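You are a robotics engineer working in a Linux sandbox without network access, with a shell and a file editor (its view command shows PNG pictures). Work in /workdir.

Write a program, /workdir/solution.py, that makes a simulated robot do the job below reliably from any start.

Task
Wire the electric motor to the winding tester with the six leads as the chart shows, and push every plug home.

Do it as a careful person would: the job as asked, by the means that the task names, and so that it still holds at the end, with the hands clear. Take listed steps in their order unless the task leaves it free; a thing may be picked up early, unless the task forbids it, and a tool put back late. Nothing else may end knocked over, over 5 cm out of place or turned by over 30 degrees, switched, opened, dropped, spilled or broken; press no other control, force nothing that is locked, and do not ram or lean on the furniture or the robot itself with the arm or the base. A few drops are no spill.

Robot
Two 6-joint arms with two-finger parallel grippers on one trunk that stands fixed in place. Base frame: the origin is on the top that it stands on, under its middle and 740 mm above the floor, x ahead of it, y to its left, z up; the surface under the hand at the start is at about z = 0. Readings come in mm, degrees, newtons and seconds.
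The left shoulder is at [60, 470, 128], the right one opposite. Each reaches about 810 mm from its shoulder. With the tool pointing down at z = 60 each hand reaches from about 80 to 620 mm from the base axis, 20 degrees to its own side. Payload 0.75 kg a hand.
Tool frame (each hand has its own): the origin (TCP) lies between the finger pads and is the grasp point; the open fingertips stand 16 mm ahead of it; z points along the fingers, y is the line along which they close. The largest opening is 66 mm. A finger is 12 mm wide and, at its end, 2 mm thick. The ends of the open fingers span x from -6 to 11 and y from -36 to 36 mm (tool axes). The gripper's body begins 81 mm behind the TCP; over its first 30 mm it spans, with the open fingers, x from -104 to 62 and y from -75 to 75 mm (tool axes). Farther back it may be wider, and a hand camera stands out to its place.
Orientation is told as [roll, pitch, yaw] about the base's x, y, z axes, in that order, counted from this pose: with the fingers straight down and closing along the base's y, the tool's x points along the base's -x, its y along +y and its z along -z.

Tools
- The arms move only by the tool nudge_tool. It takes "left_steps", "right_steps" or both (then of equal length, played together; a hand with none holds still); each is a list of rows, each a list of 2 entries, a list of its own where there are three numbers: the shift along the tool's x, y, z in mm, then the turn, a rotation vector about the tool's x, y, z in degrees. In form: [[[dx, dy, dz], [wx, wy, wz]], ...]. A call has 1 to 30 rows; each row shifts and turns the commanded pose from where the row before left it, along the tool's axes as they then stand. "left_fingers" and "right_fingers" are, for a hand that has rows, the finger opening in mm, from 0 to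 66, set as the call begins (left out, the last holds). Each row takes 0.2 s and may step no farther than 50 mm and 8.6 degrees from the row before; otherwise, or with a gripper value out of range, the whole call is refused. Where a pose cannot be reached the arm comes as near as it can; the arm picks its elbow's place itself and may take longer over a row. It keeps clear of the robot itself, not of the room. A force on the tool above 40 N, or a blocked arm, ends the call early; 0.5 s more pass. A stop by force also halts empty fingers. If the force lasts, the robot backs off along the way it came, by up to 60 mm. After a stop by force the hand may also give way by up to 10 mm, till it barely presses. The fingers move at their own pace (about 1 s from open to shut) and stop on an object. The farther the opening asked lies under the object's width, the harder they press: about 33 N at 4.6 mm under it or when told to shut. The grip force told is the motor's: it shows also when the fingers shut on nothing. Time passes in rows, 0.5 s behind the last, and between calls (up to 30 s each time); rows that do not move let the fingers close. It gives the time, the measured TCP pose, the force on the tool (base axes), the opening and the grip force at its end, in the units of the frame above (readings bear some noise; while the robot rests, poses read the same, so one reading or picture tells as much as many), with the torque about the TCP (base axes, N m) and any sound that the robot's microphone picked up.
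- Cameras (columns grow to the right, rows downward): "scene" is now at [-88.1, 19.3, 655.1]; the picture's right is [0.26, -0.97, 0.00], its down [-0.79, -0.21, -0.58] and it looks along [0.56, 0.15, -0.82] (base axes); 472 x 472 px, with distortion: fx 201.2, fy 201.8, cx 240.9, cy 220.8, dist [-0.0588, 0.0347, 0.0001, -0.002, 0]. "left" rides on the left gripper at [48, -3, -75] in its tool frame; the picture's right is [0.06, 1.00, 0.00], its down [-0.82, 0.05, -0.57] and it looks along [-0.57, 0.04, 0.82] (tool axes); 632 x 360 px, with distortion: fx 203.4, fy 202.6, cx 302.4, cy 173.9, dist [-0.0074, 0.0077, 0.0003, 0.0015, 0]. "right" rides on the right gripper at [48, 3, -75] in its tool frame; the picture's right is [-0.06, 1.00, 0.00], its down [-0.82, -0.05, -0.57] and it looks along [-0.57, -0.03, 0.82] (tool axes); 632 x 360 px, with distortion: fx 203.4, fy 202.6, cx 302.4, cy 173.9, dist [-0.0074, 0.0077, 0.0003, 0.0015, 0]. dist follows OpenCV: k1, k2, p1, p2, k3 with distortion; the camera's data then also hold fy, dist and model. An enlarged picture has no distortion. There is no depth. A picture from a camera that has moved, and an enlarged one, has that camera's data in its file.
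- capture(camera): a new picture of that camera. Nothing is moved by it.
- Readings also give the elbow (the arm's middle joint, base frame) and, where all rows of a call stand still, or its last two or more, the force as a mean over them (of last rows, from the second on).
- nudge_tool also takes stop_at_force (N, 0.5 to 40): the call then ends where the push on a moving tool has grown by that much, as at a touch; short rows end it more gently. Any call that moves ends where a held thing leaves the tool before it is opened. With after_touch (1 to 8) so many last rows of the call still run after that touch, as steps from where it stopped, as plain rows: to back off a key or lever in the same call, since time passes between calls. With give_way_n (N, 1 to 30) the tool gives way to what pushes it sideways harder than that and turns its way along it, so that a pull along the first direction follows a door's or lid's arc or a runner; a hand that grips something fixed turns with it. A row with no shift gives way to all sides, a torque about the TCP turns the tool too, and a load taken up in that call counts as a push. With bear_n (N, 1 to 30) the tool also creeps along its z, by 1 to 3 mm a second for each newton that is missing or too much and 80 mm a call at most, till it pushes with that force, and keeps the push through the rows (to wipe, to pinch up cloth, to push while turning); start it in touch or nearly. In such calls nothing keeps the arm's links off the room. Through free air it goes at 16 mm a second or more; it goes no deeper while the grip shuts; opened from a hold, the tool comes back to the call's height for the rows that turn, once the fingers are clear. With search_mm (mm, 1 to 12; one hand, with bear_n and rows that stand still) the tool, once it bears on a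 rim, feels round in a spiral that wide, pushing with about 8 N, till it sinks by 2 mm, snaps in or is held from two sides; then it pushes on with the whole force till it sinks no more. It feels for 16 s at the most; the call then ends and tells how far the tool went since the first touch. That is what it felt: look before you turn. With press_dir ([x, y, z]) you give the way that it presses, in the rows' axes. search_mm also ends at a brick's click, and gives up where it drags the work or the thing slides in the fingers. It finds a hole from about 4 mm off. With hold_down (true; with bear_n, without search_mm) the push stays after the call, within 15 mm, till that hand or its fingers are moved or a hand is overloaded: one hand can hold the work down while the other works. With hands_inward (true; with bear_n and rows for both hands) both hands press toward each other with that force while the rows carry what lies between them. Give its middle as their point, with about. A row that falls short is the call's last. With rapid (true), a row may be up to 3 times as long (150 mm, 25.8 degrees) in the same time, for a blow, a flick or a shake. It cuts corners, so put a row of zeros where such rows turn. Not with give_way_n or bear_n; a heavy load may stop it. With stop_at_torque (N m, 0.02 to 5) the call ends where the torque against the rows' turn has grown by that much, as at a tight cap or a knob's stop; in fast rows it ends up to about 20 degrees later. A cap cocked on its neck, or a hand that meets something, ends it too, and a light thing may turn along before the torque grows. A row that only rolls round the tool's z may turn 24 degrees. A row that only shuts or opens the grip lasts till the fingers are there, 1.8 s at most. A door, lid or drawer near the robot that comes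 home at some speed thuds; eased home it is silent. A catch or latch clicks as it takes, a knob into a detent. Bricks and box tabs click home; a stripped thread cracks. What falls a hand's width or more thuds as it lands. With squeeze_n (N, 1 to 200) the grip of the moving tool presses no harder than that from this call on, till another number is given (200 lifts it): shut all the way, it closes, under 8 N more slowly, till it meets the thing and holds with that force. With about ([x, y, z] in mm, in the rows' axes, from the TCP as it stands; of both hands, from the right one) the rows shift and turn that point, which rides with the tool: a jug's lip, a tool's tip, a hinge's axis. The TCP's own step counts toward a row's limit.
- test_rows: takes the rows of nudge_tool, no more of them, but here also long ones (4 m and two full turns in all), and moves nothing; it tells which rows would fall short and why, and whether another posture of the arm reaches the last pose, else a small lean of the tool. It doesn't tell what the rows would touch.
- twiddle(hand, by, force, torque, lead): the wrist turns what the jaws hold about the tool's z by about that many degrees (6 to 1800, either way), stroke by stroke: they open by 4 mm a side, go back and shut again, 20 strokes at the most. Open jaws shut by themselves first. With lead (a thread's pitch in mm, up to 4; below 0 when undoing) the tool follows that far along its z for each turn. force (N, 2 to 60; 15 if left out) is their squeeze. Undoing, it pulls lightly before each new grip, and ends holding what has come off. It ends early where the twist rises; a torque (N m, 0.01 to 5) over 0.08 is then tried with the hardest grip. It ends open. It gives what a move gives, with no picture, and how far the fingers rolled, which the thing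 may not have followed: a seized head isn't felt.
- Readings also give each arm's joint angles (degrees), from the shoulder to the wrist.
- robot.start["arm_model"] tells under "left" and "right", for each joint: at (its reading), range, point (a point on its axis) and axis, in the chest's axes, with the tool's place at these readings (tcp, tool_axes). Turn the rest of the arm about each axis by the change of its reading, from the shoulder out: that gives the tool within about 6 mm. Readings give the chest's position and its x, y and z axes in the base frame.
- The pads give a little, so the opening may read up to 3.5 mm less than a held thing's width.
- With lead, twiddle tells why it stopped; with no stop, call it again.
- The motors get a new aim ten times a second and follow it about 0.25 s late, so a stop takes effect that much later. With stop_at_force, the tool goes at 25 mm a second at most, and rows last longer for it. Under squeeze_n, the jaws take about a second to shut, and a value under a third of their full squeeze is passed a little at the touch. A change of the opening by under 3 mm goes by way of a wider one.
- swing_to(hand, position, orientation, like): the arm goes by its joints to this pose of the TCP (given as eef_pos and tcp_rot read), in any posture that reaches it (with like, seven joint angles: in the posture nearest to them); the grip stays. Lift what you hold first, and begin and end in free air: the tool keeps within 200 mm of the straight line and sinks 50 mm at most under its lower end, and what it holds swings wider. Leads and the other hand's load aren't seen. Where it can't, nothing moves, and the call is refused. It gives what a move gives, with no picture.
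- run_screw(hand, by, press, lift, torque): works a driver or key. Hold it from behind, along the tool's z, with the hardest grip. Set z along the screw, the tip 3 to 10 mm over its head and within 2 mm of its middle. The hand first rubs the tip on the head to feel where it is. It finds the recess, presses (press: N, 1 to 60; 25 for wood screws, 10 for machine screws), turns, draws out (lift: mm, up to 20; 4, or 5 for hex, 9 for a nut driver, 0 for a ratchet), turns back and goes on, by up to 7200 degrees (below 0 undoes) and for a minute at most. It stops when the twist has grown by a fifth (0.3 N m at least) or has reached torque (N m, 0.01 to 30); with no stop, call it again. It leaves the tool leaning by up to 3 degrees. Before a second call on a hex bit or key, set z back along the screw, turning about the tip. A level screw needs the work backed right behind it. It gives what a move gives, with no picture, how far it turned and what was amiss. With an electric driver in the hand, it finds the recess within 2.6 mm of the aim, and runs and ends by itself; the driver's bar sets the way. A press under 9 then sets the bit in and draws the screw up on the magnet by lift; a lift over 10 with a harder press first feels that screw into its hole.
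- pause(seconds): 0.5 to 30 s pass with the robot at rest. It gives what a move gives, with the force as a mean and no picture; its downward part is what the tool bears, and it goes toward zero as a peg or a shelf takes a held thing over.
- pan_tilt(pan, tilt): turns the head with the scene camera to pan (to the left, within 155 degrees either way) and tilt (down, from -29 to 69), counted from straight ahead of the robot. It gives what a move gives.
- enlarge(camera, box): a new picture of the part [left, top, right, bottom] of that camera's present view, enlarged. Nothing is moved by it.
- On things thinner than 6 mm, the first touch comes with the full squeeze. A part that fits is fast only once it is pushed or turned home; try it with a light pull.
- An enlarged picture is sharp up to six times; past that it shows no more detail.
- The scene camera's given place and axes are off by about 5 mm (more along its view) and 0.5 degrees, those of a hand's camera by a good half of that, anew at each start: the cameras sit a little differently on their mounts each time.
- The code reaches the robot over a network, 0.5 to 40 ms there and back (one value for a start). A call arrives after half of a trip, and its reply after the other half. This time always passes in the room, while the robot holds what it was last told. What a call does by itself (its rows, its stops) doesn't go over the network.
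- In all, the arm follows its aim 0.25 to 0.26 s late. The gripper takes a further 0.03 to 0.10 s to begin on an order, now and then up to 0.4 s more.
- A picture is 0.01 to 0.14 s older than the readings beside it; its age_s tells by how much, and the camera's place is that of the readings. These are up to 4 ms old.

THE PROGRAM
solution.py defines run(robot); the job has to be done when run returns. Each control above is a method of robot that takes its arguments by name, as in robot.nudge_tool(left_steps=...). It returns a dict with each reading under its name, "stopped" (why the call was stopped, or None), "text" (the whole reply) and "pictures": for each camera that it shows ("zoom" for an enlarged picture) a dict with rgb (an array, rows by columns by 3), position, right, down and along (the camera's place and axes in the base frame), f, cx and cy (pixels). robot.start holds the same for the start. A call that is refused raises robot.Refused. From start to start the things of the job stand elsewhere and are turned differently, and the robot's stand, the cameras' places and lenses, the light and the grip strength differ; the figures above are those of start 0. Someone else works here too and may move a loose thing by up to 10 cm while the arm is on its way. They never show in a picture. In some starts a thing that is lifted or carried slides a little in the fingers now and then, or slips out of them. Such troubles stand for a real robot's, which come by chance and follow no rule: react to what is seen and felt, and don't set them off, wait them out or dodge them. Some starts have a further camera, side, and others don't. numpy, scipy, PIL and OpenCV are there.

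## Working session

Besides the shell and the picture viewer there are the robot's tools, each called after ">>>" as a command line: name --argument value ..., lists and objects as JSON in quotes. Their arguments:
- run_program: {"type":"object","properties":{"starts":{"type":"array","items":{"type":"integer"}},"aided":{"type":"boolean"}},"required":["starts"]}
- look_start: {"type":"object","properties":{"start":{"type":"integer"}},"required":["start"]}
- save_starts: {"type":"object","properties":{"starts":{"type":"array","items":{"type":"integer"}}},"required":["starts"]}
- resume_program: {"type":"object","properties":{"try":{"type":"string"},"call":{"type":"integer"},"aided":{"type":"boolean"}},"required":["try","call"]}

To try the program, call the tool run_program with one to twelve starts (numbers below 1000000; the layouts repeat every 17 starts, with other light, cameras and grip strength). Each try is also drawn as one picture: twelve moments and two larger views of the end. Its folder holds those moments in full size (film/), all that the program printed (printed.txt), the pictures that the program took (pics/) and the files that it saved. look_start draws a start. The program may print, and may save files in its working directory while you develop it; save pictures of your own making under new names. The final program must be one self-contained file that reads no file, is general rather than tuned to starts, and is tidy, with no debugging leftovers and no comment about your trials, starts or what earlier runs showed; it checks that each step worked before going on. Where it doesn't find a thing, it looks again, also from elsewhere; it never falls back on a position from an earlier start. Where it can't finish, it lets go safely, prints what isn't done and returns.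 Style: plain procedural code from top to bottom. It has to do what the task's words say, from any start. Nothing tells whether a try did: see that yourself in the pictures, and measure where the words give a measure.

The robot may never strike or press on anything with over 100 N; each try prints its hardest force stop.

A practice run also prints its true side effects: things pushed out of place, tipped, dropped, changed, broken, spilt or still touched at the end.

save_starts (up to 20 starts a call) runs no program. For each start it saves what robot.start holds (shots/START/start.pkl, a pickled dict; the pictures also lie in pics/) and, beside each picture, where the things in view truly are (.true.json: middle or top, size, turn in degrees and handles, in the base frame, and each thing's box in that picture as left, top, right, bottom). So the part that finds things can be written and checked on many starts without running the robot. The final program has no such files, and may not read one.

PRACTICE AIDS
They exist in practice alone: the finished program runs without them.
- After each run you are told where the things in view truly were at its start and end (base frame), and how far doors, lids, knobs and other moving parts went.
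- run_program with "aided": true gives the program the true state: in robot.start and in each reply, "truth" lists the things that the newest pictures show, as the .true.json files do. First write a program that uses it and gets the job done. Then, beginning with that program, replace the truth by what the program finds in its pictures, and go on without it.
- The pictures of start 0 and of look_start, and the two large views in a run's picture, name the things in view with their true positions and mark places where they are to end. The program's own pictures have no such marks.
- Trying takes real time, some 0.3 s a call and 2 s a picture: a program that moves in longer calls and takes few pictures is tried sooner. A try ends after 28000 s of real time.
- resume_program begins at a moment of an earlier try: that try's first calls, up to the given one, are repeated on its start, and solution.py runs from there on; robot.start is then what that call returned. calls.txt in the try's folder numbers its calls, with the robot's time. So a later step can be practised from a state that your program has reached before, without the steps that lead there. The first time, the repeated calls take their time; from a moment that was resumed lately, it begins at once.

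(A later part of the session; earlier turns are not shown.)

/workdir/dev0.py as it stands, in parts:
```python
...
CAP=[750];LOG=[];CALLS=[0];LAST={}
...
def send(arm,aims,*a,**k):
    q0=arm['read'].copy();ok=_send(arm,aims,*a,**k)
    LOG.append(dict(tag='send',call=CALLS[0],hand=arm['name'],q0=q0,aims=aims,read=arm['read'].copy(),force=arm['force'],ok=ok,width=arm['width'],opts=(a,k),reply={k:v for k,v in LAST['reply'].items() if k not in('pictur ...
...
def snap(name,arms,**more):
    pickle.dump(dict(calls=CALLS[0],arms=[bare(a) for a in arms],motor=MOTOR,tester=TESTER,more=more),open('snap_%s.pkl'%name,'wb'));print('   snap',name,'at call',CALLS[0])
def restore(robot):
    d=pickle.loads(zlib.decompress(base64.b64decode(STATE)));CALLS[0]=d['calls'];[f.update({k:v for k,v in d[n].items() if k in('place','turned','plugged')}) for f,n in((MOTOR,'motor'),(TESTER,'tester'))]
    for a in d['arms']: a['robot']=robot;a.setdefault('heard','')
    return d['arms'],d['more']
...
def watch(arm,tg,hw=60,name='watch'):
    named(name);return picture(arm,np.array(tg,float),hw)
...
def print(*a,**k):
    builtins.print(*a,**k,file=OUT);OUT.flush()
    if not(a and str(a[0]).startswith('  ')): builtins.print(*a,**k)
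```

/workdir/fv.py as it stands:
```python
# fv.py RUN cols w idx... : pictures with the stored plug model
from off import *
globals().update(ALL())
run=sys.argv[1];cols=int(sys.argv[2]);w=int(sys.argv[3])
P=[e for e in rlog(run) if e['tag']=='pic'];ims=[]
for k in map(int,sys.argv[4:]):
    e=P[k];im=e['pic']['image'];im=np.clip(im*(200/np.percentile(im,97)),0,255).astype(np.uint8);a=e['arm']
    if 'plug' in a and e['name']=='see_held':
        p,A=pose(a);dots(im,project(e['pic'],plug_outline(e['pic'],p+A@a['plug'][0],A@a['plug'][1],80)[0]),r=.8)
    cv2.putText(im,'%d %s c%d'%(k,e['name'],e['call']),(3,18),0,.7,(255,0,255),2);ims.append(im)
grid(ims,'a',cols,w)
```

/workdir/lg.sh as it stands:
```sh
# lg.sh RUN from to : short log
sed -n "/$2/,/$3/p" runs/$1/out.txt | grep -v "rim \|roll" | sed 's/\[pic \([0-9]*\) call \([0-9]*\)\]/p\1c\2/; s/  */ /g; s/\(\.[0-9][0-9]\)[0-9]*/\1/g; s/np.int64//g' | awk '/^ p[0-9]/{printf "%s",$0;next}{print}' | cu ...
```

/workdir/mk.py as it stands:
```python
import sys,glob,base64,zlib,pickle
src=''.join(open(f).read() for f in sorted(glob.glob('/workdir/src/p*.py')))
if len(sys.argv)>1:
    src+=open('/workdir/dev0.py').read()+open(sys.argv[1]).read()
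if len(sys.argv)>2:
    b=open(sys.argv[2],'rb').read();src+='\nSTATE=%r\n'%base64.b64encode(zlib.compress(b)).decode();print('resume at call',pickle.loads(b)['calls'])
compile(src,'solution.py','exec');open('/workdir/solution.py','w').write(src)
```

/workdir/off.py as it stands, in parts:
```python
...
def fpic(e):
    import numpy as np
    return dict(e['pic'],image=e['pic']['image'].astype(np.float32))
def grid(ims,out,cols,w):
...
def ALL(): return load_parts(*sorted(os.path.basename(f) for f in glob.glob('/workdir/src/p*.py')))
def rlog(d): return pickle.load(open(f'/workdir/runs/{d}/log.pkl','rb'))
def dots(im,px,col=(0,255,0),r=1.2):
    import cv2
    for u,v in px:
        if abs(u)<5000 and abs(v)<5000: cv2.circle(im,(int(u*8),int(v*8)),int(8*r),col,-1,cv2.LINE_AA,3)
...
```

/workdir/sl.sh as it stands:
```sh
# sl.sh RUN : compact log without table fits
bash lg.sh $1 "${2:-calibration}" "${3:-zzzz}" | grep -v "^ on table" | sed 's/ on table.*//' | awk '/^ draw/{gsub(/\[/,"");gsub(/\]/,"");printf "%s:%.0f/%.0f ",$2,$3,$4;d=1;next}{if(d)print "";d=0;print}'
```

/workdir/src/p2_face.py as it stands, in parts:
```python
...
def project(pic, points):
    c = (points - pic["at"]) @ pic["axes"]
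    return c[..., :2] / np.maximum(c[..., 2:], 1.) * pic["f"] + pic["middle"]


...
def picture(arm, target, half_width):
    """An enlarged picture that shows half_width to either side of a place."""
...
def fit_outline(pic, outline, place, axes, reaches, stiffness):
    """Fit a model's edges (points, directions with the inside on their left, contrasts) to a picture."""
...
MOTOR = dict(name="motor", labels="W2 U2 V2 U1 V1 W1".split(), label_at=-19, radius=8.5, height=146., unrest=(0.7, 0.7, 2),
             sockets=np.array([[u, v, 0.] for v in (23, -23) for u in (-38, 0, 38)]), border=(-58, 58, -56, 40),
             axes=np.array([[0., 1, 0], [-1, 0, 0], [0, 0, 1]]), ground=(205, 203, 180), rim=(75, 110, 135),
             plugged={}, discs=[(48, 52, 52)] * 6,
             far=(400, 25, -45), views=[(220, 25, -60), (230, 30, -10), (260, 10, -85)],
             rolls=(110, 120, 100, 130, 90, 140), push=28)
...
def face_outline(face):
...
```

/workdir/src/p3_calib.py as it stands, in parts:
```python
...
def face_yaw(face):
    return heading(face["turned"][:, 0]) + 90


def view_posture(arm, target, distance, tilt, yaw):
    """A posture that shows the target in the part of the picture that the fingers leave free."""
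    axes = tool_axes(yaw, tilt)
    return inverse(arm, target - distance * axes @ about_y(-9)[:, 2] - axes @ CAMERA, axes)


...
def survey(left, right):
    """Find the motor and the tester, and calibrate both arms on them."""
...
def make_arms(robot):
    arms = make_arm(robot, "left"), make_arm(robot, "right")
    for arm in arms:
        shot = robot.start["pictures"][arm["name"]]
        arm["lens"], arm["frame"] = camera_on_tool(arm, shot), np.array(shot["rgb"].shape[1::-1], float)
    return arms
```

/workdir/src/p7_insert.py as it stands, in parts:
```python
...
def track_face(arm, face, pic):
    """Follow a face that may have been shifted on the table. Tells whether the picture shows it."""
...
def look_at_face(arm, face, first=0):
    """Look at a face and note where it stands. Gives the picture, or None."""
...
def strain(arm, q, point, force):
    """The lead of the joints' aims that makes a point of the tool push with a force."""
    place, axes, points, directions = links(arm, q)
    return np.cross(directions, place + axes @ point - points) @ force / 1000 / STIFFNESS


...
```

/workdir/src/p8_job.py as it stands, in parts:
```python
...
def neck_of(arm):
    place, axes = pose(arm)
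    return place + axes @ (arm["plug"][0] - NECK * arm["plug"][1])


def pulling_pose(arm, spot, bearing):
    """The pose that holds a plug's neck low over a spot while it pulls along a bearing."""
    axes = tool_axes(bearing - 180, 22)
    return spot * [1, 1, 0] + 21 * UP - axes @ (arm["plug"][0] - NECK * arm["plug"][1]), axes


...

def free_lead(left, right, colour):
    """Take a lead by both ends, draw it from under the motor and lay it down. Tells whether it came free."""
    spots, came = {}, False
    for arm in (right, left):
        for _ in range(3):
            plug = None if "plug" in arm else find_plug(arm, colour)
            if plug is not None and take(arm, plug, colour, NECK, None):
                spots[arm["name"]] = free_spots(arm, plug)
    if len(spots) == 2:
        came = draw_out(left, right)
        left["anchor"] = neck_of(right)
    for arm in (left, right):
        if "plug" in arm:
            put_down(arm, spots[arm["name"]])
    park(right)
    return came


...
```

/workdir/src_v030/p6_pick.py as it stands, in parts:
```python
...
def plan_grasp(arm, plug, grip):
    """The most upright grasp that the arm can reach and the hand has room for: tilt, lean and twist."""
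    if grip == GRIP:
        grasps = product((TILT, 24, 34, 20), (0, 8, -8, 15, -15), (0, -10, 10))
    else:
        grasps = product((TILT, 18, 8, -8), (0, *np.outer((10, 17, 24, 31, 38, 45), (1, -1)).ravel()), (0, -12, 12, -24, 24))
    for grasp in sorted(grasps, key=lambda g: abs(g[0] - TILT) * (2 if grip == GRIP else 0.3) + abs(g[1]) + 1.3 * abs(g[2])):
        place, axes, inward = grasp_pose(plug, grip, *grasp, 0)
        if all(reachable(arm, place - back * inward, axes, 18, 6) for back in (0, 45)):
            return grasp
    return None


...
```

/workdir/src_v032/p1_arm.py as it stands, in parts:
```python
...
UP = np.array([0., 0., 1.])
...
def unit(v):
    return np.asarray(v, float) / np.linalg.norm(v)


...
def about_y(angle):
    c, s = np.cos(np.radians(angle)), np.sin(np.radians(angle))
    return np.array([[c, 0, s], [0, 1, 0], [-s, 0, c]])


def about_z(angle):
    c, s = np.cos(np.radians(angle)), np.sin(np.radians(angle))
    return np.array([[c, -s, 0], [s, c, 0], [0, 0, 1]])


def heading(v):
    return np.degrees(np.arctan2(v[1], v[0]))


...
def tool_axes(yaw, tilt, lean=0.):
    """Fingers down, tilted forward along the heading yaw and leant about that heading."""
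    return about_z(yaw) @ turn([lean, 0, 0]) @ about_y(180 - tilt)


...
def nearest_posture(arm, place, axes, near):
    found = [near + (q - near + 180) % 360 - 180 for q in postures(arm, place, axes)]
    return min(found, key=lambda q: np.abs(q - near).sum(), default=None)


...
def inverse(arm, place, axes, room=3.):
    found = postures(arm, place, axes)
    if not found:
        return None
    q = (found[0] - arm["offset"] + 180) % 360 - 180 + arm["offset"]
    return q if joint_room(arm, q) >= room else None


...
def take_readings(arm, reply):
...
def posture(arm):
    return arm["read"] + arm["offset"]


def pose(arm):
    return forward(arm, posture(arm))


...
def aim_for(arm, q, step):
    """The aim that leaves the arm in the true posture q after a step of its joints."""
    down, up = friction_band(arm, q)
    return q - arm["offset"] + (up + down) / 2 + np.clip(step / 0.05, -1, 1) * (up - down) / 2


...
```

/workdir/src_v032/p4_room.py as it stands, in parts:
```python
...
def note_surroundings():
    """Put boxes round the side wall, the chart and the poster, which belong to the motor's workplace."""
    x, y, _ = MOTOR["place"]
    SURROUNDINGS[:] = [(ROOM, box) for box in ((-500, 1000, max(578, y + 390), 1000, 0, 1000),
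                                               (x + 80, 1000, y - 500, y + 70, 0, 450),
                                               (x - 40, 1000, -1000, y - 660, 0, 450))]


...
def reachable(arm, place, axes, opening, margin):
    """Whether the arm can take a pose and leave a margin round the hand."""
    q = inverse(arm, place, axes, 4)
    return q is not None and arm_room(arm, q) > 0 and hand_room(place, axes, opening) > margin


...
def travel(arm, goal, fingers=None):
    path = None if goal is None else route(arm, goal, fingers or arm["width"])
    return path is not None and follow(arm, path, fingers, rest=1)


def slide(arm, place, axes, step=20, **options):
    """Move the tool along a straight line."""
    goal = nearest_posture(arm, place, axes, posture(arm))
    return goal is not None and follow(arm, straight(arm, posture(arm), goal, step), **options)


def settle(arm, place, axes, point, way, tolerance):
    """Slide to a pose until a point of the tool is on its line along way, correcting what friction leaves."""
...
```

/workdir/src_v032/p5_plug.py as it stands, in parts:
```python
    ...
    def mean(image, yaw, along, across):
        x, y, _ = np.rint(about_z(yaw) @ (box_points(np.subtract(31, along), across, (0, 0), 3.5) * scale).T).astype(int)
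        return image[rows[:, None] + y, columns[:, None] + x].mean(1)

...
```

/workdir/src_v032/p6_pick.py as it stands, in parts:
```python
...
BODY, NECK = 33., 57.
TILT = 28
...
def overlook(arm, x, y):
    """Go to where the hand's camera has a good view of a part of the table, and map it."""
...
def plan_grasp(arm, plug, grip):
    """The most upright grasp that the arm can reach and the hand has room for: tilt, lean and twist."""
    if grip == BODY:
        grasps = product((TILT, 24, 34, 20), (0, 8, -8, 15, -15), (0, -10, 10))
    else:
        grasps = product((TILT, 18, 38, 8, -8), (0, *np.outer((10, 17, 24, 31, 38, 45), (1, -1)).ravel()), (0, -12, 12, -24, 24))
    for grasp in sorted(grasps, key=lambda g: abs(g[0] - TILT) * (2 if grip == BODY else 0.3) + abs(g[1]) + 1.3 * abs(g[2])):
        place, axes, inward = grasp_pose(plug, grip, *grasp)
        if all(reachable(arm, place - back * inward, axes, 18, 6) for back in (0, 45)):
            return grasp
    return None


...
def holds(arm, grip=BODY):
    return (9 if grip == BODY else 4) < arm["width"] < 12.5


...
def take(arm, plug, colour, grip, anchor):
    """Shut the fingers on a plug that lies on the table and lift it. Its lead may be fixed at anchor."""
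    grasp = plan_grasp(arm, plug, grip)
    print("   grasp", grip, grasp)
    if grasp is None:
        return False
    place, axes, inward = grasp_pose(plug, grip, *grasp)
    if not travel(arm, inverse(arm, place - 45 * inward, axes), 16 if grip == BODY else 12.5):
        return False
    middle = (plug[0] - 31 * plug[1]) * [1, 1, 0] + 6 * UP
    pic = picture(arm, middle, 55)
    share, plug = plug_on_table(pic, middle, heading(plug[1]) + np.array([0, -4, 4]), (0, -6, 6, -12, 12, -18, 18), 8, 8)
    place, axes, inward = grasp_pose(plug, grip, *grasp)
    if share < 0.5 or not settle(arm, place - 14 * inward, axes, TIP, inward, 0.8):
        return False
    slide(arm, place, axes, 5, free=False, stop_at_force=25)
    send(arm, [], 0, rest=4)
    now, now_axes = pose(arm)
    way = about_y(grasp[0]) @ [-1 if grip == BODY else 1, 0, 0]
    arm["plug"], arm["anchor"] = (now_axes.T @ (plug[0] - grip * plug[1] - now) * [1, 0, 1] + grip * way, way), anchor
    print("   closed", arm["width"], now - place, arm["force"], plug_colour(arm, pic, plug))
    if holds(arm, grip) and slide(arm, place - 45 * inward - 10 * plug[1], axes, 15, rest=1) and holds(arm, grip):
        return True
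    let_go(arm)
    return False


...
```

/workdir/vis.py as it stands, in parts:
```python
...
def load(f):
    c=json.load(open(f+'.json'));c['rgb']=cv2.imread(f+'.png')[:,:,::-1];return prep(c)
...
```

```bash
cd /workdir
python - <<'EOF'
def sub(f,a,b):
    s=open(f).read();assert s.count(a)==1,(f,a,s.count(a));open(f,'w').write(s.replace(a,b))
sub('src/p6_pick.py','(TILT, 18, 38, 8, -8)','(TILT, 18, 8, -8)')
sub('src/p6_pick.py','16 if grip == BODY else 12.5','16 if grip == BODY else 14')
s=open('src/p8_job.py').read()
a=s.index('def pulling_pose');b=s.index('def free_lead')
s=s[:a]+'''def pulling_pose(arm, spot, corner):
    """The pose that holds a plug's neck at a spot with its lead toward a corner."""
    axes = tool_axes(heading(corner - spot), TILT)
    return spot - axes @ (arm["plug"][0] - NECK * arm["plug"][1]), axes


def draw_out(left, right):
    """With both ends of a lead in hand, peel it from under the motor's front foot, from right to left.
    The left end is kept low, so that the lead doesn't hook round the foot. Tells whether it went slack."""
    yaw, arms, slack = face_yaw(MOTOR), (left, right), 0
    corners = [(MOTOR["place"] + MOTOR["turned"] @ [u, -65, 0]) * [1, 1, 0] for u in (-45, 45)]
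    spots, pulls = [], [about_z(yaw + bearing)[:, 0] for bearing in (112, 200)]
    for arm, corner, pull, height in zip(arms, corners, pulls, (10, 24)):
        leg = (neck_of(arm) - corner) * [1, 1, 0]
        arc = np.linspace(heading(leg) % 360, heading(pull) % 360, 2 + int(np.linalg.norm(unit(leg) - pull) * 3))
        for bearing in arc[1:]:
            spot = corner + (np.linalg.norm(leg) - 10) * about_z(bearing)[:, 0] + height * UP
            slide(arm, *pulling_pose(arm, spot, corner), free=False)
        spots.append(spot)
    while all(holds(arm, NECK) for arm in arms):
        length, tensions = sum(np.linalg.norm(spot - corners[0]) for spot in spots), [-a["force"] @ p for a, p in zip(arms, pulls)]
        steps = [pull * (12 if max(tensions) > 8 else 20) for pull in pulls]
        poses = [pulling_pose(arm, spot + step, corners[0]) for arm, spot, step in zip(arms, spots, steps)]
        able = [i for i in np.argsort(np.add(tensions, (0, 3))) if reachable(arms[i], *poses[i], 6, 3) and spots[i][0] > 150]
        print("   draw", round(length), np.array(tensions), able, left["width"], right["width"], spots[0][:2], spots[1][:2])
        slack = length > 530 and sum(tensions) < 11
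        if slack or length > 575 or not able or max(tensions) > 28:
            break
        slide(arms[able[0]], *poses[able[0]], rest=2, free=False)
        spots[able[0]] = spots[able[0]] + steps[able[0]]
        take_readings(arms[1 - able[0]], arms[able[0]]["reply"])
    for arm, pull in zip(arms, pulls):
        place, axes = pose(arm)
        slide(arm, place - 30 * pull + 25 * UP, axes, free=False)
    return slack


'''+s[b:]
open('src/p8_job.py','w').write(s)
EOF
cat > e27.py <<'EOF'
CAP[0]=120
_draw_out=draw_out
def draw_out(l,r):
    snap('held',(l,r));return _draw_out(l,r)
def experiment(robot):
    L,R=make_arms(robot)
    survey(L,R);snap('survey',(L,R));p0,y0=MOTOR['place'].copy(),face_yaw(MOTOR)
    print(free_lead(L,R,'yellow'));look_at_face(L,MOTOR)
    print('lean %.2f'%np.degrees(np.arccos(MOTOR["turned"][2,2])),MOTOR['place']-p0,round(face_yaw(MOTOR)-y0,1),CALLS[0])
    overlook(L,320,200)
EOF
python mk.py e27.py
```

```text
(no output)
```

>>> run_program --starts '[19,27]'

```text
start 19: the program ran to its end; ended at 135 s after 81 calls; force stops 0; side effects: none; picture: runs/034_start19/film.png
truly, at the start (base frame, mm): grey lead middle [193.0, 131.0, 2.0]; grey plug middle [179.0, 412.0, 6.0], turned -178.0 degrees; grey plug middle [208.0, -149.0, 6.0], turned -178.0 degrees; red lead middle [239.0, 149.0, 2.0]; red plug middle [239.0, 430.0, 6.0], turned 179.0 degrees; red plug middle [240.0, -132.0, 6.0], turned 179.0 degrees; brown lead middle [284.0, 59.0, 2.0]; brown plug middle [286.0, 340.0, 6.0], turned 178.0 degrees; brown plug middle [283.0, -222.0, 6.0], turned 178.0 degrees; blue lead middle [317.0, 197.0, 2.0]; blue plug middle [322.0, 478.0, 6.0], turned 178.0 degrees; blue plug middle [314.0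, -84.0, 6.0], turned 178.0 degrees; black lead middle [331.0, 75.0, 2.0]; black plug middle [344.0, 356.0, 6.0], turned 176.0 degrees; black plug middle [318.0, -206.0, 6.0], turned 176.0 degrees; yellow lead middle [433.0, 171.0, 3.0]
truly, at the end (base frame, mm): grey lead middle [193.0, 131.0, 2.0]; grey plug middle [179.0, 412.0, 6.0], turned -178.0 degrees; grey plug middle [208.0, -149.0, 6.0], turned -178.0 degrees; red lead middle [239.0, 149.0, 2.0]; red plug middle [239.0, 430.0, 6.0], turned 179.0 degrees; red plug middle [240.0, -132.0, 6.0], turned 179.0 degrees; brown lead middle [284.0, 59.0, 2.0]; brown plug middle [286.0, 340.0, 6.0], turned 178.0 degrees; brown plug middle [283.0, -222.0, 6.0], turned 178.0 degrees; blue lead middle [316.0, 197.0, 2.0]; blue plug middle [391.0, 448.0, 6.0], turned 131.0 degrees; blue plug middle [314.0, -83.0, 6.0], turned 176.0 degrees; black lead middle [330.0, 75.0, 2.0]; black plug middle [325.0, 355.0, 6.0], turned 147.0 degrees; black plug middle [318.0, -206.0, 6.0], turned 176.0 degrees; yellow lead middle [381.0, 182.0, 3.0]
False
lean 0.43 [-76.3   62.96  -2.46] 8.1 79

start 27: the program ran to its end; ended at 137 s after 83 calls; force stops 0; side effects: none; picture: runs/034_start27/film.png
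truly, at the start (base frame, mm): grey lead middle [210.0, 33.0, 2.0]; grey plug middle [198.0, 314.0, 6.0], turned -178.0 degrees; grey plug middle [223.0, -248.0, 6.0], turned -178.0 degrees; red lead middle [176.0, -2.0, 3.0]; red plug middle [246.0, 268.0, 6.0], turned 170.0 degrees; red plug middle [149.0, -277.0, 6.0], turned -178.0 degrees; brown lead middle [270.0, 8.0, 2.0]; brown plug middle [285.0, 289.0, 6.0], turned 176.0 degrees; brown plug middle [257.0, -272.0, 6.0], turned 176.0 degrees; blue lead middle [311.0, 76.0, 2.0]; blue plug middle [320.0, 356.0, 6.0], turned 179.0 degrees; blue plug middle [291.0, -204.0, 6.0], turned 173.0 degrees; black lead middle [334.0, -34.0, 2.0]; black plug middle [336.0, 245.0, 6.0], turned -174.0 degrees; black plug middle [315.0, -313.0, 6.0], turned 176.0 degrees; yellow lead middle [464.0, 142.0, 2.0]
truly, at the end (base frame, mm): grey lead middle [210.0, 33.0, 2.0]; grey plug middle [198.0, 314.0, 6.0], turned -178.0 degrees; grey plug middle [223.0, -248.0, 6.0], turned -178.0 degrees; red lead middle [176.0, -2.0, 3.0]; red plug middle [246.0, 268.0, 6.0], turned 170.0 degrees; red plug middle [149.0, -277.0, 6.0], turned -178.0 degrees; brown lead middle [270.0, 8.0, 2.0]; brown plug middle [285.0, 289.0, 6.0], turned 176.0 degrees; brown plug middle [257.0, -272.0, 6.0], turned 176.0 degrees; blue lead middle [311.0, 76.0, 2.0]; blue plug middle [320.0, 356.0, 6.0], turned 178.0 degrees; blue plug middle [291.0, -204.0, 6.0], turned 173.0 degrees; black lead middle [334.0, -34.0, 2.0]; black plug middle [336.0, 245.0, 6.0], turned -174.0 degrees; black plug middle [315.0, -313.0, 6.0], turned 176.0 degrees; yellow lead middle [414.0, 163.0, 3.0]
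False
lean 1.67 [-48.49  26.96   0.23] 8.1 81
```

```bash
cd /workdir; for r in 19 27; do echo "=== $r"; bash sl.sh 034_start$r | cut -c1-330; grep draw runs/034_start$r/out.txt | sed -n '1p;$p'; done
```

```text
=== 19
 calibration 10 0.43
 snap survey at call 23
 p10c25 candidate 0.47 [ 401.5 -102.5 6. ] 270.0
 p11c26
 grasp 57.0 (28, (-10), -24)
 p12c28
 closed 5.4 [0.55 0.19 4.72] [-1.1 -1.6 6.7] yellow
 p13c34 candidate 0.30 [449.5 444.5 6. ] 84.0
 p14c35
 grasp 57.0 (28, 0, 0)
 p15c37
 closed 5.8 [-0.26 -1.12 2.1 ] [-1.5 0.8 9.7] yellow
 snap held at call 42
418:1/-3 437:0/10 449:6/8 461:17/8 473:20/6 485:17/4 497:17/3 509:17/3 521:15/3 533:17/3 545:15/3 557:16/4 569:18/4 
False
 p16c73 face 0.03 of 0.95 [ 1.49 -4.16 -5.72] [ 0.82 1.22 -1.57]
 p17c75 p18c77 p19c79 face 1.00 of 0.95 [ 0.8 1.31 -0.51] [-0.07 -0.09 0.11]
lean 0.43 [-76.3 62.96 -2.46] 8.1 79
 p20c81
   draw 418 [ 1.   -2.93] [np.int64(1), np.int64(0)] 5.8 5.3 [376.63 397.57] [154.77 119.7 ]
   draw 569 [17.83  3.92] [] 5.8 5.2 [324.46 518.83] [136.14 112.44]
=== 27
 calibration 10 0.20
 snap survey at call 23
 p10c25 candidate 0.47 [ 409.5 -127.5 6. ] 258.0
 p11c26
 grasp 57.0 (18, (-24), 0)
 p12c28
 closed 5.9 [-1.66 1.3 4.45] [-4.1 -2.2 6.2] yellow
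 p13c37 p14c39 candidate 0.30 [512.5 417.5 6. ] 84.0
 p15c40
 grasp 57.0 (28, 0, 0)
 p16c42
 closed 5.9 [-1.45 0.25 3.36] [-6.6 1.4 10.3] yellow
 snap held at call 47
431:0/-3 450:1/6 470:13/6 481:13/11 493:20/8 504:18/14 516:12/15 528:14/12 540:17/9 552:15/16 564:16/11 575:13/16 
False
 p17c77 face 0.02 of 0.91 [-1.42 0.12 -2.4 ] [0.38 0.17 1.05]
 p18c79 p19c81 face 1.00 of 0.96 [0.44 0.22 0.62] [-0.13 -0.27 0.26]
lean 1.67 [-48.49 26.96 0.23] 8.1 81
 p20c83
   draw 431 [ 0.1  -3.27] [np.int64(1), np.int64(0)] 5.9 5.8 [403.12 374.56] [234.23  68.43]
   draw 575 [12.84 16.18] [np.int64(1)] 5.9 5.8 [381.51 439.03] [157.54  45.67]
```

```bash
cd /workdir && python - <<'EOF'
from off import *
import cv2,numpy as np
g=ALL();globals().update(g)
ims=[]
for run,ks in (('032_start0',None),):
    P=[e for e in rlog(run) if e['tag']=='pic']
    print([(i,e['name'],e['hand'][0]) for i,e in enumerate(P[:22])])
for run,k in (('034_start19',12),('034_start19',15),('034_start27',16),('034_start19',5),('034_start19',9),('034_start19',1)):
    e=[e for e in rlog(run) if e['tag']=='pic'][k];ims.append(e['pic']['image'])
grid(ims,'a',3,420)
EOF
ls runs/034_start19/film runs/034_start19/pics | head -40
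```

```text
[(0, 'sight_face', 'l'), (1, 'sight_face', 'l'), (2, 'sight_face', 'l'), (3, 'sight_face', 'l'), (4, 'sight_face', 'l'), (5, 'sight_face', 'r'), (6, 'sight_face', 'r'), (7, 'sight_face', 'r'), (8, 'sight_face', 'r'), (9, 'sight_face', 'r'), (10, 'overlook', 'l'), (11, 'overlook', 'l'), (12, 'overlook', 'r'), (13, 'confirm_plug', 'r'), (14, 'take', 'r'), (15, 'overlook', 'l'), (16, 'overlook', 'l'), (17, 'confirm_plug', 'l'), (18, 'take', 'l'), (19, 'look_at_face', 'l'), (20, 'overlook', 'r'), (21, 'overlook', 'r')]
runs/034_start19/film:
00_0s.png
01_14s.png
02_28s.png
03_34s.png
04_51s.png
05_68s.png
06_79s.png
07_90s.png
08_103s.png
09_110s.png
10_127s.png
11_135s.png

runs/034_start19/pics:
000_left.json
000_left.png
000_right.json
000_right.png
000_scene.json
000_scene.png
000_side.json
000_side.png
003_zoom.json
003_zoom.png
006_zoom.json
006_zoom.png
008_zoom.json
008_zoom.png
011_zoom.json
011_zoom.png
013_zoom.json
013_zoom.png
017_zoom.json
017_zoom.png
020_zoom.json
020_zoom.png
022_zoom.json
022_zoom.png
025_zoom.json
```

View /workdir/runs/034_start27/film.png

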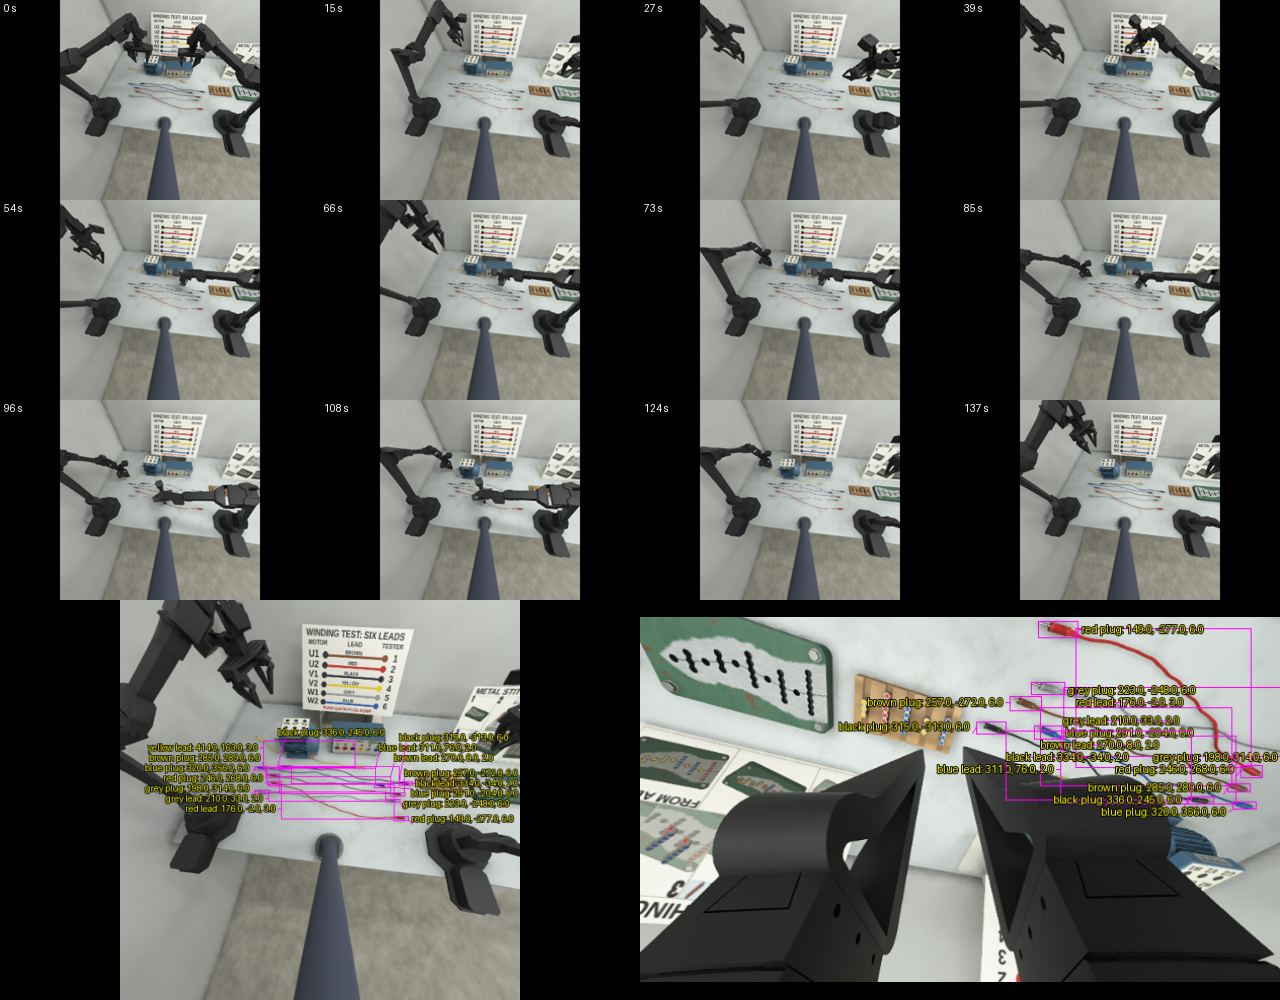

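```bash
cd /workdir && cat > e28.py <<'EOF'
CAP[0]=70
def experiment(robot):
    (L,R),m=restore(robot);note_surroundings()
    p0,A0,yaw=MOTOR['place'].copy(),MOTOR['turned'].copy(),face_yaw(MOTOR)
    travel(R,view_posture(R,p0,380,50,60))
    def see(t):
        ok=track_face(R,MOTOR,picture(R,p0-[0,0,50],170));print(t,ok,'lean %.1f'%np.degrees(np.arccos(MOTOR["turned"][2,2])),MOTOR['place']-p0,round(face_yaw(MOTOR)-yaw,1))
    see('before')
    spot=p0+A0@[0,-61,-20];fw=about_z(yaw)[:,0]
    for tilt in(60,55,50,45,40):
        axes=tool_axes(yaw,tilt);tip=np.array([0,0,16.]);place=spot-axes@tip
        if inverse(L,place-25*fw,axes) is not None and travel(L,inverse(L,place-25*fw,axes),44): break
    print('tilt',tilt);watch(L,spot,120)
    settle(L,place-12*fw,axes,tip,fw,1.)
    slide(L,place+6*fw,axes,4,free=False,stop_at_force=5)
    now,na=pose(L);c=now+na@tip;print('touch',c-spot,L['force']);see('touch')
    F=12*about_z(yaw)@about_y(-33)[:,0];way=about_z(yaw)@about_y(-42)[:,0]
    for f,d in((.6,0),(1,0),(1,5),(1,10),(1,15),(1,20)):
        q=nearest_posture(L,c+d*way-axes@tip,axes,posture(L))
        q2=nearest_posture(L,c+(d+1)*way-axes@tip,axes,posture(L))
        send(L,[aim_for(L,q,q2-q)+strain(L,q,tip,f*F)],rest=2)
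        now,na=pose(L);print(f,d,now+na@tip-c,L['force']);see('')
    snap('tipped',(L,R))
    for d in(10,0):
        q=nearest_posture(L,c+d*way-axes@tip,axes,posture(L));send(L,[aim_for(L,q,q-posture(L))+strain(L,q,tip,.7*F)],rest=1)
    slide(L,place-25*fw,axes,5);see('after');print(L['heard'])
EOF
python mk.py e28.py runs/034_start19/snap_survey.pkl
```

```text
resume at call 23
```

>>> resume_program --try "034_start19" --call 23

```text
start 19: the program ran to its end; ended at 64 s after 25 calls; force stops 0; side effects: none; picture: runs/035_start19/film.png
truly, at the start (base frame, mm): grey lead middle [193.0, 131.0, 2.0]; grey plug middle [179.0, 412.0, 6.0], turned -178.0 degrees; grey plug middle [208.0, -149.0, 6.0], turned -178.0 degrees; red lead middle [239.0, 149.0, 2.0]; red plug middle [239.0, 430.0, 6.0], turned 179.0 degrees; red plug middle [240.0, -132.0, 6.0], turned 179.0 degrees; brown lead middle [284.0, 59.0, 2.0]; brown plug middle [286.0, 340.0, 6.0], turned 178.0 degrees; brown plug middle [283.0, -222.0, 6.0], turned 178.0 degrees; blue lead middle [317.0, 197.0, 2.0]; blue plug middle [322.0, 478.0, 6.0], turned 178.0 degrees; blue plug middle [314.0, -84.0, 6.0], turned 178.0 degrees; black lead middle [331.0, 75.0, 2.0]; black plug middle [344.0, 356.0, 6.0], turned 176.0 degrees; black plug middle [318.0, -206.0, 6.0], turned 176.0 degrees; yellow lead middle [433.0, 171.0, 3.0]
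truly, at the end (base frame, mm): grey lead middle [193.0, 131.0, 2.0]; grey plug middle [179.0, 412.0, 6.0], turned -178.0 degrees; grey plug middle [208.0, -149.0, 6.0], turned -178.0 degrees; red lead middle [239.0, 149.0, 2.0]; red plug middle [239.0, 430.0, 6.0], turned 179.0 degrees; red plug middle [240.0, -132.0, 6.0], turned 179.0 degrees; brown lead middle [284.0, 59.0, 2.0]; brown plug middle [286.0, 340.0, 6.0], turned 178.0 degrees; brown plug middle [283.0, -222.0, 6.0], turned 178.0 degrees; blue lead middle [317.0, 197.0, 2.0]; blue plug middle [322.0, 478.0, 6.0], turned 178.0 degrees; blue plug middle [314.0, -84.0, 6.0], turned 178.0 degrees; black lead middle [331.0, 75.0, 2.0]; black plug middle [344.0, 356.0, 6.0], turned 176.0 degrees; black plug middle [318.0, -206.0, 6.0], turned 176.0 degrees; yellow lead middle [434.0, 170.0, 2.0]
before True lean 2.6 [ 1.5  -0.03 -0.25] -0.1
tilt 60
left hand: stopped in row 5 (left hand): the force on the tool changed by as much as was asked; the commanded pose now lies on the row's line, as far along as the tool got
touch [ 0.72 -1.63  0.49] [-0.5 -0.3  0.7]
touch True lean 2.4 [ 1.61 -1.94 -0.88] -0.1
0.6 0 [ 0.49 -0.39  0.88] [-9.9  3.3 -6.8]
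 True lean 2.5 [ 2.   -2.15 -1.18] -0.2
1 0 [2.92 0.71 3.96] [-10.3   2.8  -7.5]
 True lean 1.8 [ 4.67  1.22 -1.58] -0.1
1 5 [3.42 0.49 4.21] [-18.6   6.   -7.3]
 True lean 1.9 [ 4.97  1.02 -1.81] -0.1
1 10 [ 8.62 -0.17  9.34] [-11.6   2.6  -9.3]
 True lean 2.6 [10.43  3.57 -2.15] -0.2
1 15 [12.07 -1.14 13.09] [-13.3   0.8  -8.4]
 True lean 2.5 [13.78  3.32 -2.53] -0.4
1 20 [15.65 -1.63 15.67] [-12.4   1.1  -7.6]
 True lean 2.6 [17.11  3.15 -2.67] -0.6
after True lean 1.9 [13.62 -1.35 -3.15] -0.5
```

```bash
cd /workdir; python fv.py 035_start19 2 640 1 2 8 9
```

```text
(no output)
```

View /workdir/v/a.png

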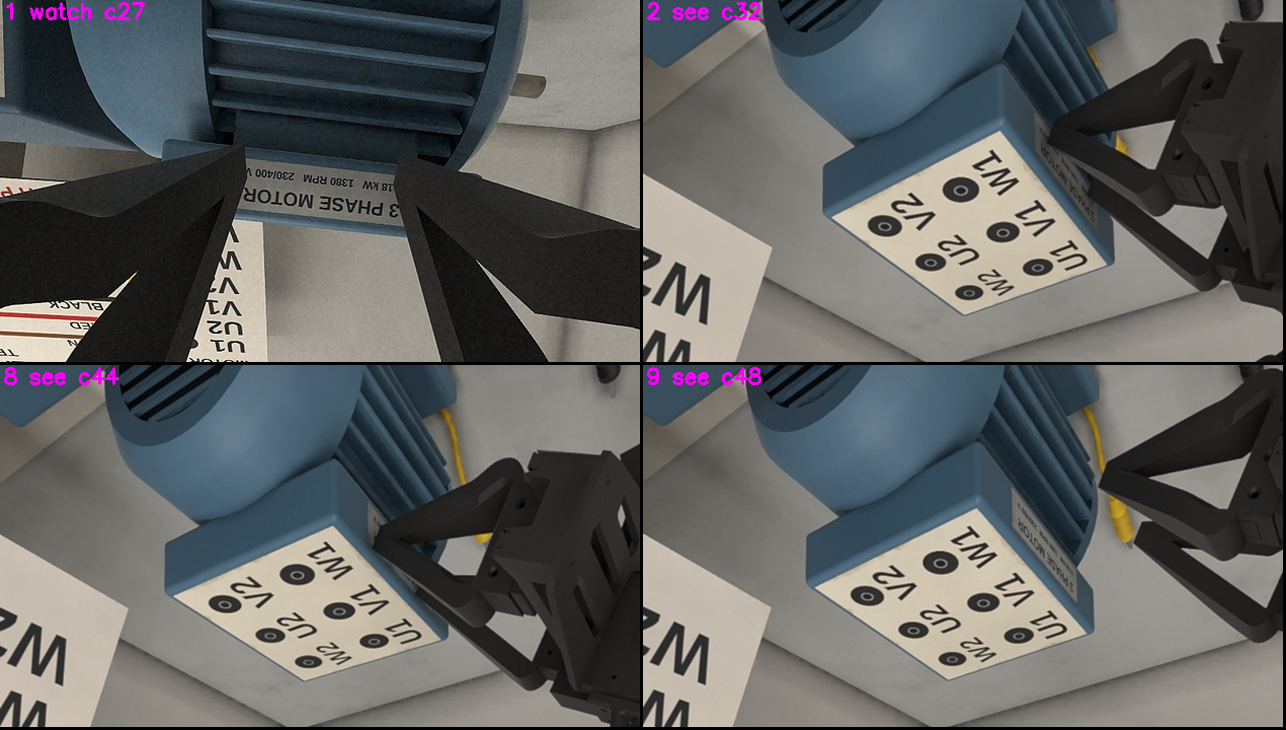

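```bash
cd /workdir && grep "face\|pic" runs/035_start19/out.txt | head -30; python - <<'EOF'
from off import *
import cv2,numpy as np
g=ALL();globals().update(g);np.set_printoptions(precision=2,suppress=True)
P=[e for e in rlog('035_start19') if e['tag']=='pic'];ims=[]
for k in (2,8,9):
    e=P[k];pic=fpic(e);p,A=P[min(k+1,9)]['faces'][0]
    for st in((0.05,0.5),(0.001,0.001)):
        p2,A2,ag=fit_outline(pic,face_outline(MOTOR),p,A,(5,4,3,2,1.2,1.2),st);print(k,ag.mean(),p2,np.degrees(A2[:,2]))
    im=e['pic']['image'].copy();dots(im,project(pic,p2+face_outline(MOTOR)[0]@A2.T),r=.6);ims.append(im[:,100:560])
grid(ims,'a',3,430)
EOF
```

```text
      [pic 0 call 25]
   face 1.00 of 1.00 [ 1.5  -0.03 -0.25] [ 0.   -0.03 -0.09]
      [pic 1 call 27]
      [pic 2 call 32]
   face 1.00 of 1.00 [ 0.11 -1.91 -0.63] [-0.14  0.06 -0.04]
      [pic 3 call 34]
   face 1.00 of 1.00 [ 0.39 -0.21 -0.3 ] [ 0.    0.16 -0.05]
      [pic 4 call 36]
   face 1.00 of 1.00 [ 2.67  3.37 -0.4 ] [-1.41  1.05  0.06]
      [pic 5 call 38]
   face 1.00 of 1.00 [ 0.3  -0.2  -0.23] [-0.01  0.15  0.06]
      [pic 6 call 40]
   face 1.00 of 1.00 [ 5.46  2.54 -0.33] [-1.17  0.97 -0.06]
      [pic 7 call 42]
   face 1.00 of 1.00 [ 3.36 -0.25 -0.38] [-0.02 -0.1  -0.22]
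      [pic 8 call 44]
   face 1.00 of 1.00 [ 3.33 -0.17 -0.14] [-0.    0.12 -0.18]
      [pic 9 call 48]
   face 1.00 of 1.00 [-3.49 -4.5  -0.48] [ 1.6  -1.43  0.09]
2 1.0 [481.35 265.79 147.21] [ 0.26 -2.42 57.24]
2 1.0 [481.35 265.79 147.21] [ 0.26 -2.42 57.24]
8 1.0 [496.9  270.94 145.38] [ 2.61  0.16 57.24]
8 1.0 [496.9  270.94 145.38] [ 2.61  0.16 57.24]
9 1.0 [493.38 266.4  144.92] [ 1.18 -1.44 57.27]
9 1.0 [493.36 266.37 144.95] [ 1.17 -1.44 57.27]
```

View /workdir/v/a.png

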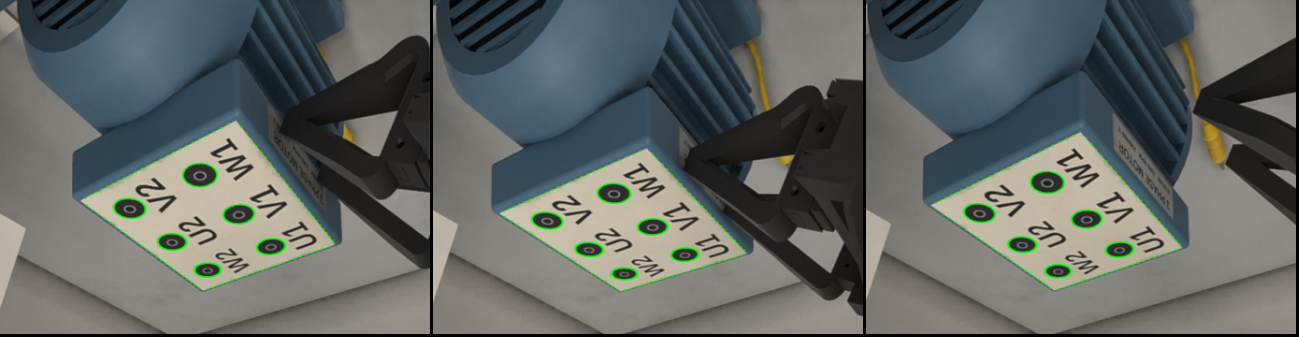

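```bash
cd /workdir && python - <<'EOF'
from off import *
import cv2,numpy as np
g=ALL();globals().update(g);np.set_printoptions(precision=2,suppress=True)
seen={}
for f in sorted(glob.glob('runs/0[12]*/snap_survey.pkl')+glob.glob('runs/03*/snap_survey.pkl')):
    s=int(f.split('start')[1].split('/')[0]);d=pickle.load(open(f,'rb'));m=d['motor'];A=m['turned'];yaw=heading(A[:,0])+90
    n=np.degrees(about_z(-yaw)@A[:,2])
    if np.hypot(*n[:2])>.8 and d['calls']==23: seen.setdefault(s%17,[]).append((n[:2].round(1).tolist()));seen[s%17,'p']=(m['place'].round(),round(yaw,1),d['tester']['place'].round())
for k in sorted(k for k in seen if type(k) is int): print(k,seen[k],seen[k,'p'])
ims=[]
for run,k in (('032_start0',10),('032_start2',10),('033_start22',10),('033_start25',10),('024_start9',None),('033_start27',10),('025_start13',None),('022_start15',None)):
    P=[e for e in rlog(run) if e['tag']=='pic']
    e=P[0];pic=fpic(e);p,A=P[-1]['faces'][0] if 0 else P[10]['faces'][0]
    im=e['pic']['image'].copy();c=project(pic,p+A@[-20,-40,-110]).astype(int)
    x0,y0=np.clip(c-[130,100],0,[im.shape[1]-260,im.shape[0]-200]);im=im[y0:y0+200,x0:x0+260].copy();cv2.putText(im,run[4:],(3,14),0,.5,(255,0,255),1);ims.append(im)
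grid(ims,'a',4,380)
EOF
```

```text
0 [[2.1, -0.1], [2.0, -0.1]] (array([511., 268., 147.]), np.float64(-3.0), array([423.,  15.,  43.]))
2 [[0.1, -2.5], [0.1, -2.5], [0.2, -2.5], [0.2, -2.6], [0.2, -2.6]] (array([480., 268., 148.]), np.float64(1.3), array([434.,  23.,  43.]))
5 [[1.4, -0.0], [1.3, -0.0], [1.5, -0.1]] (array([512., 167., 147.]), np.float64(-8.0), array([416., -76.,  43.]))
8 [[1.4, 0.1], [1.4, 0.1]] (array([515., 160., 147.]), np.float64(-6.5), array([ 451., -101.,   43.]))
9 [[1.7, -0.1], [1.7, -0.3], [1.7, -0.2]] (array([492., 189., 147.]), np.float64(1.7), array([429., -49.,  43.]))
10 [[1.9, 0.1], [1.9, 0.0], [1.9, 0.0], [1.8, 0.1], [1.8, 0.1], [1.8, 0.1], [1.8, 0.1], [1.8, 0.1]] (array([516., 173., 147.]), np.float64(-3.5), array([454., -83.,  43.]))
13 [[1.8, -0.1], [1.8, -0.1]] (array([518., 219., 147.]), np.float64(-0.1), array([442., -26.,  43.]))
15 [[2.2, 0.1], [2.2, 0.1]] (array([433., 204., 147.]), np.float64(3.1), array([389., -55.,  44.]))
```

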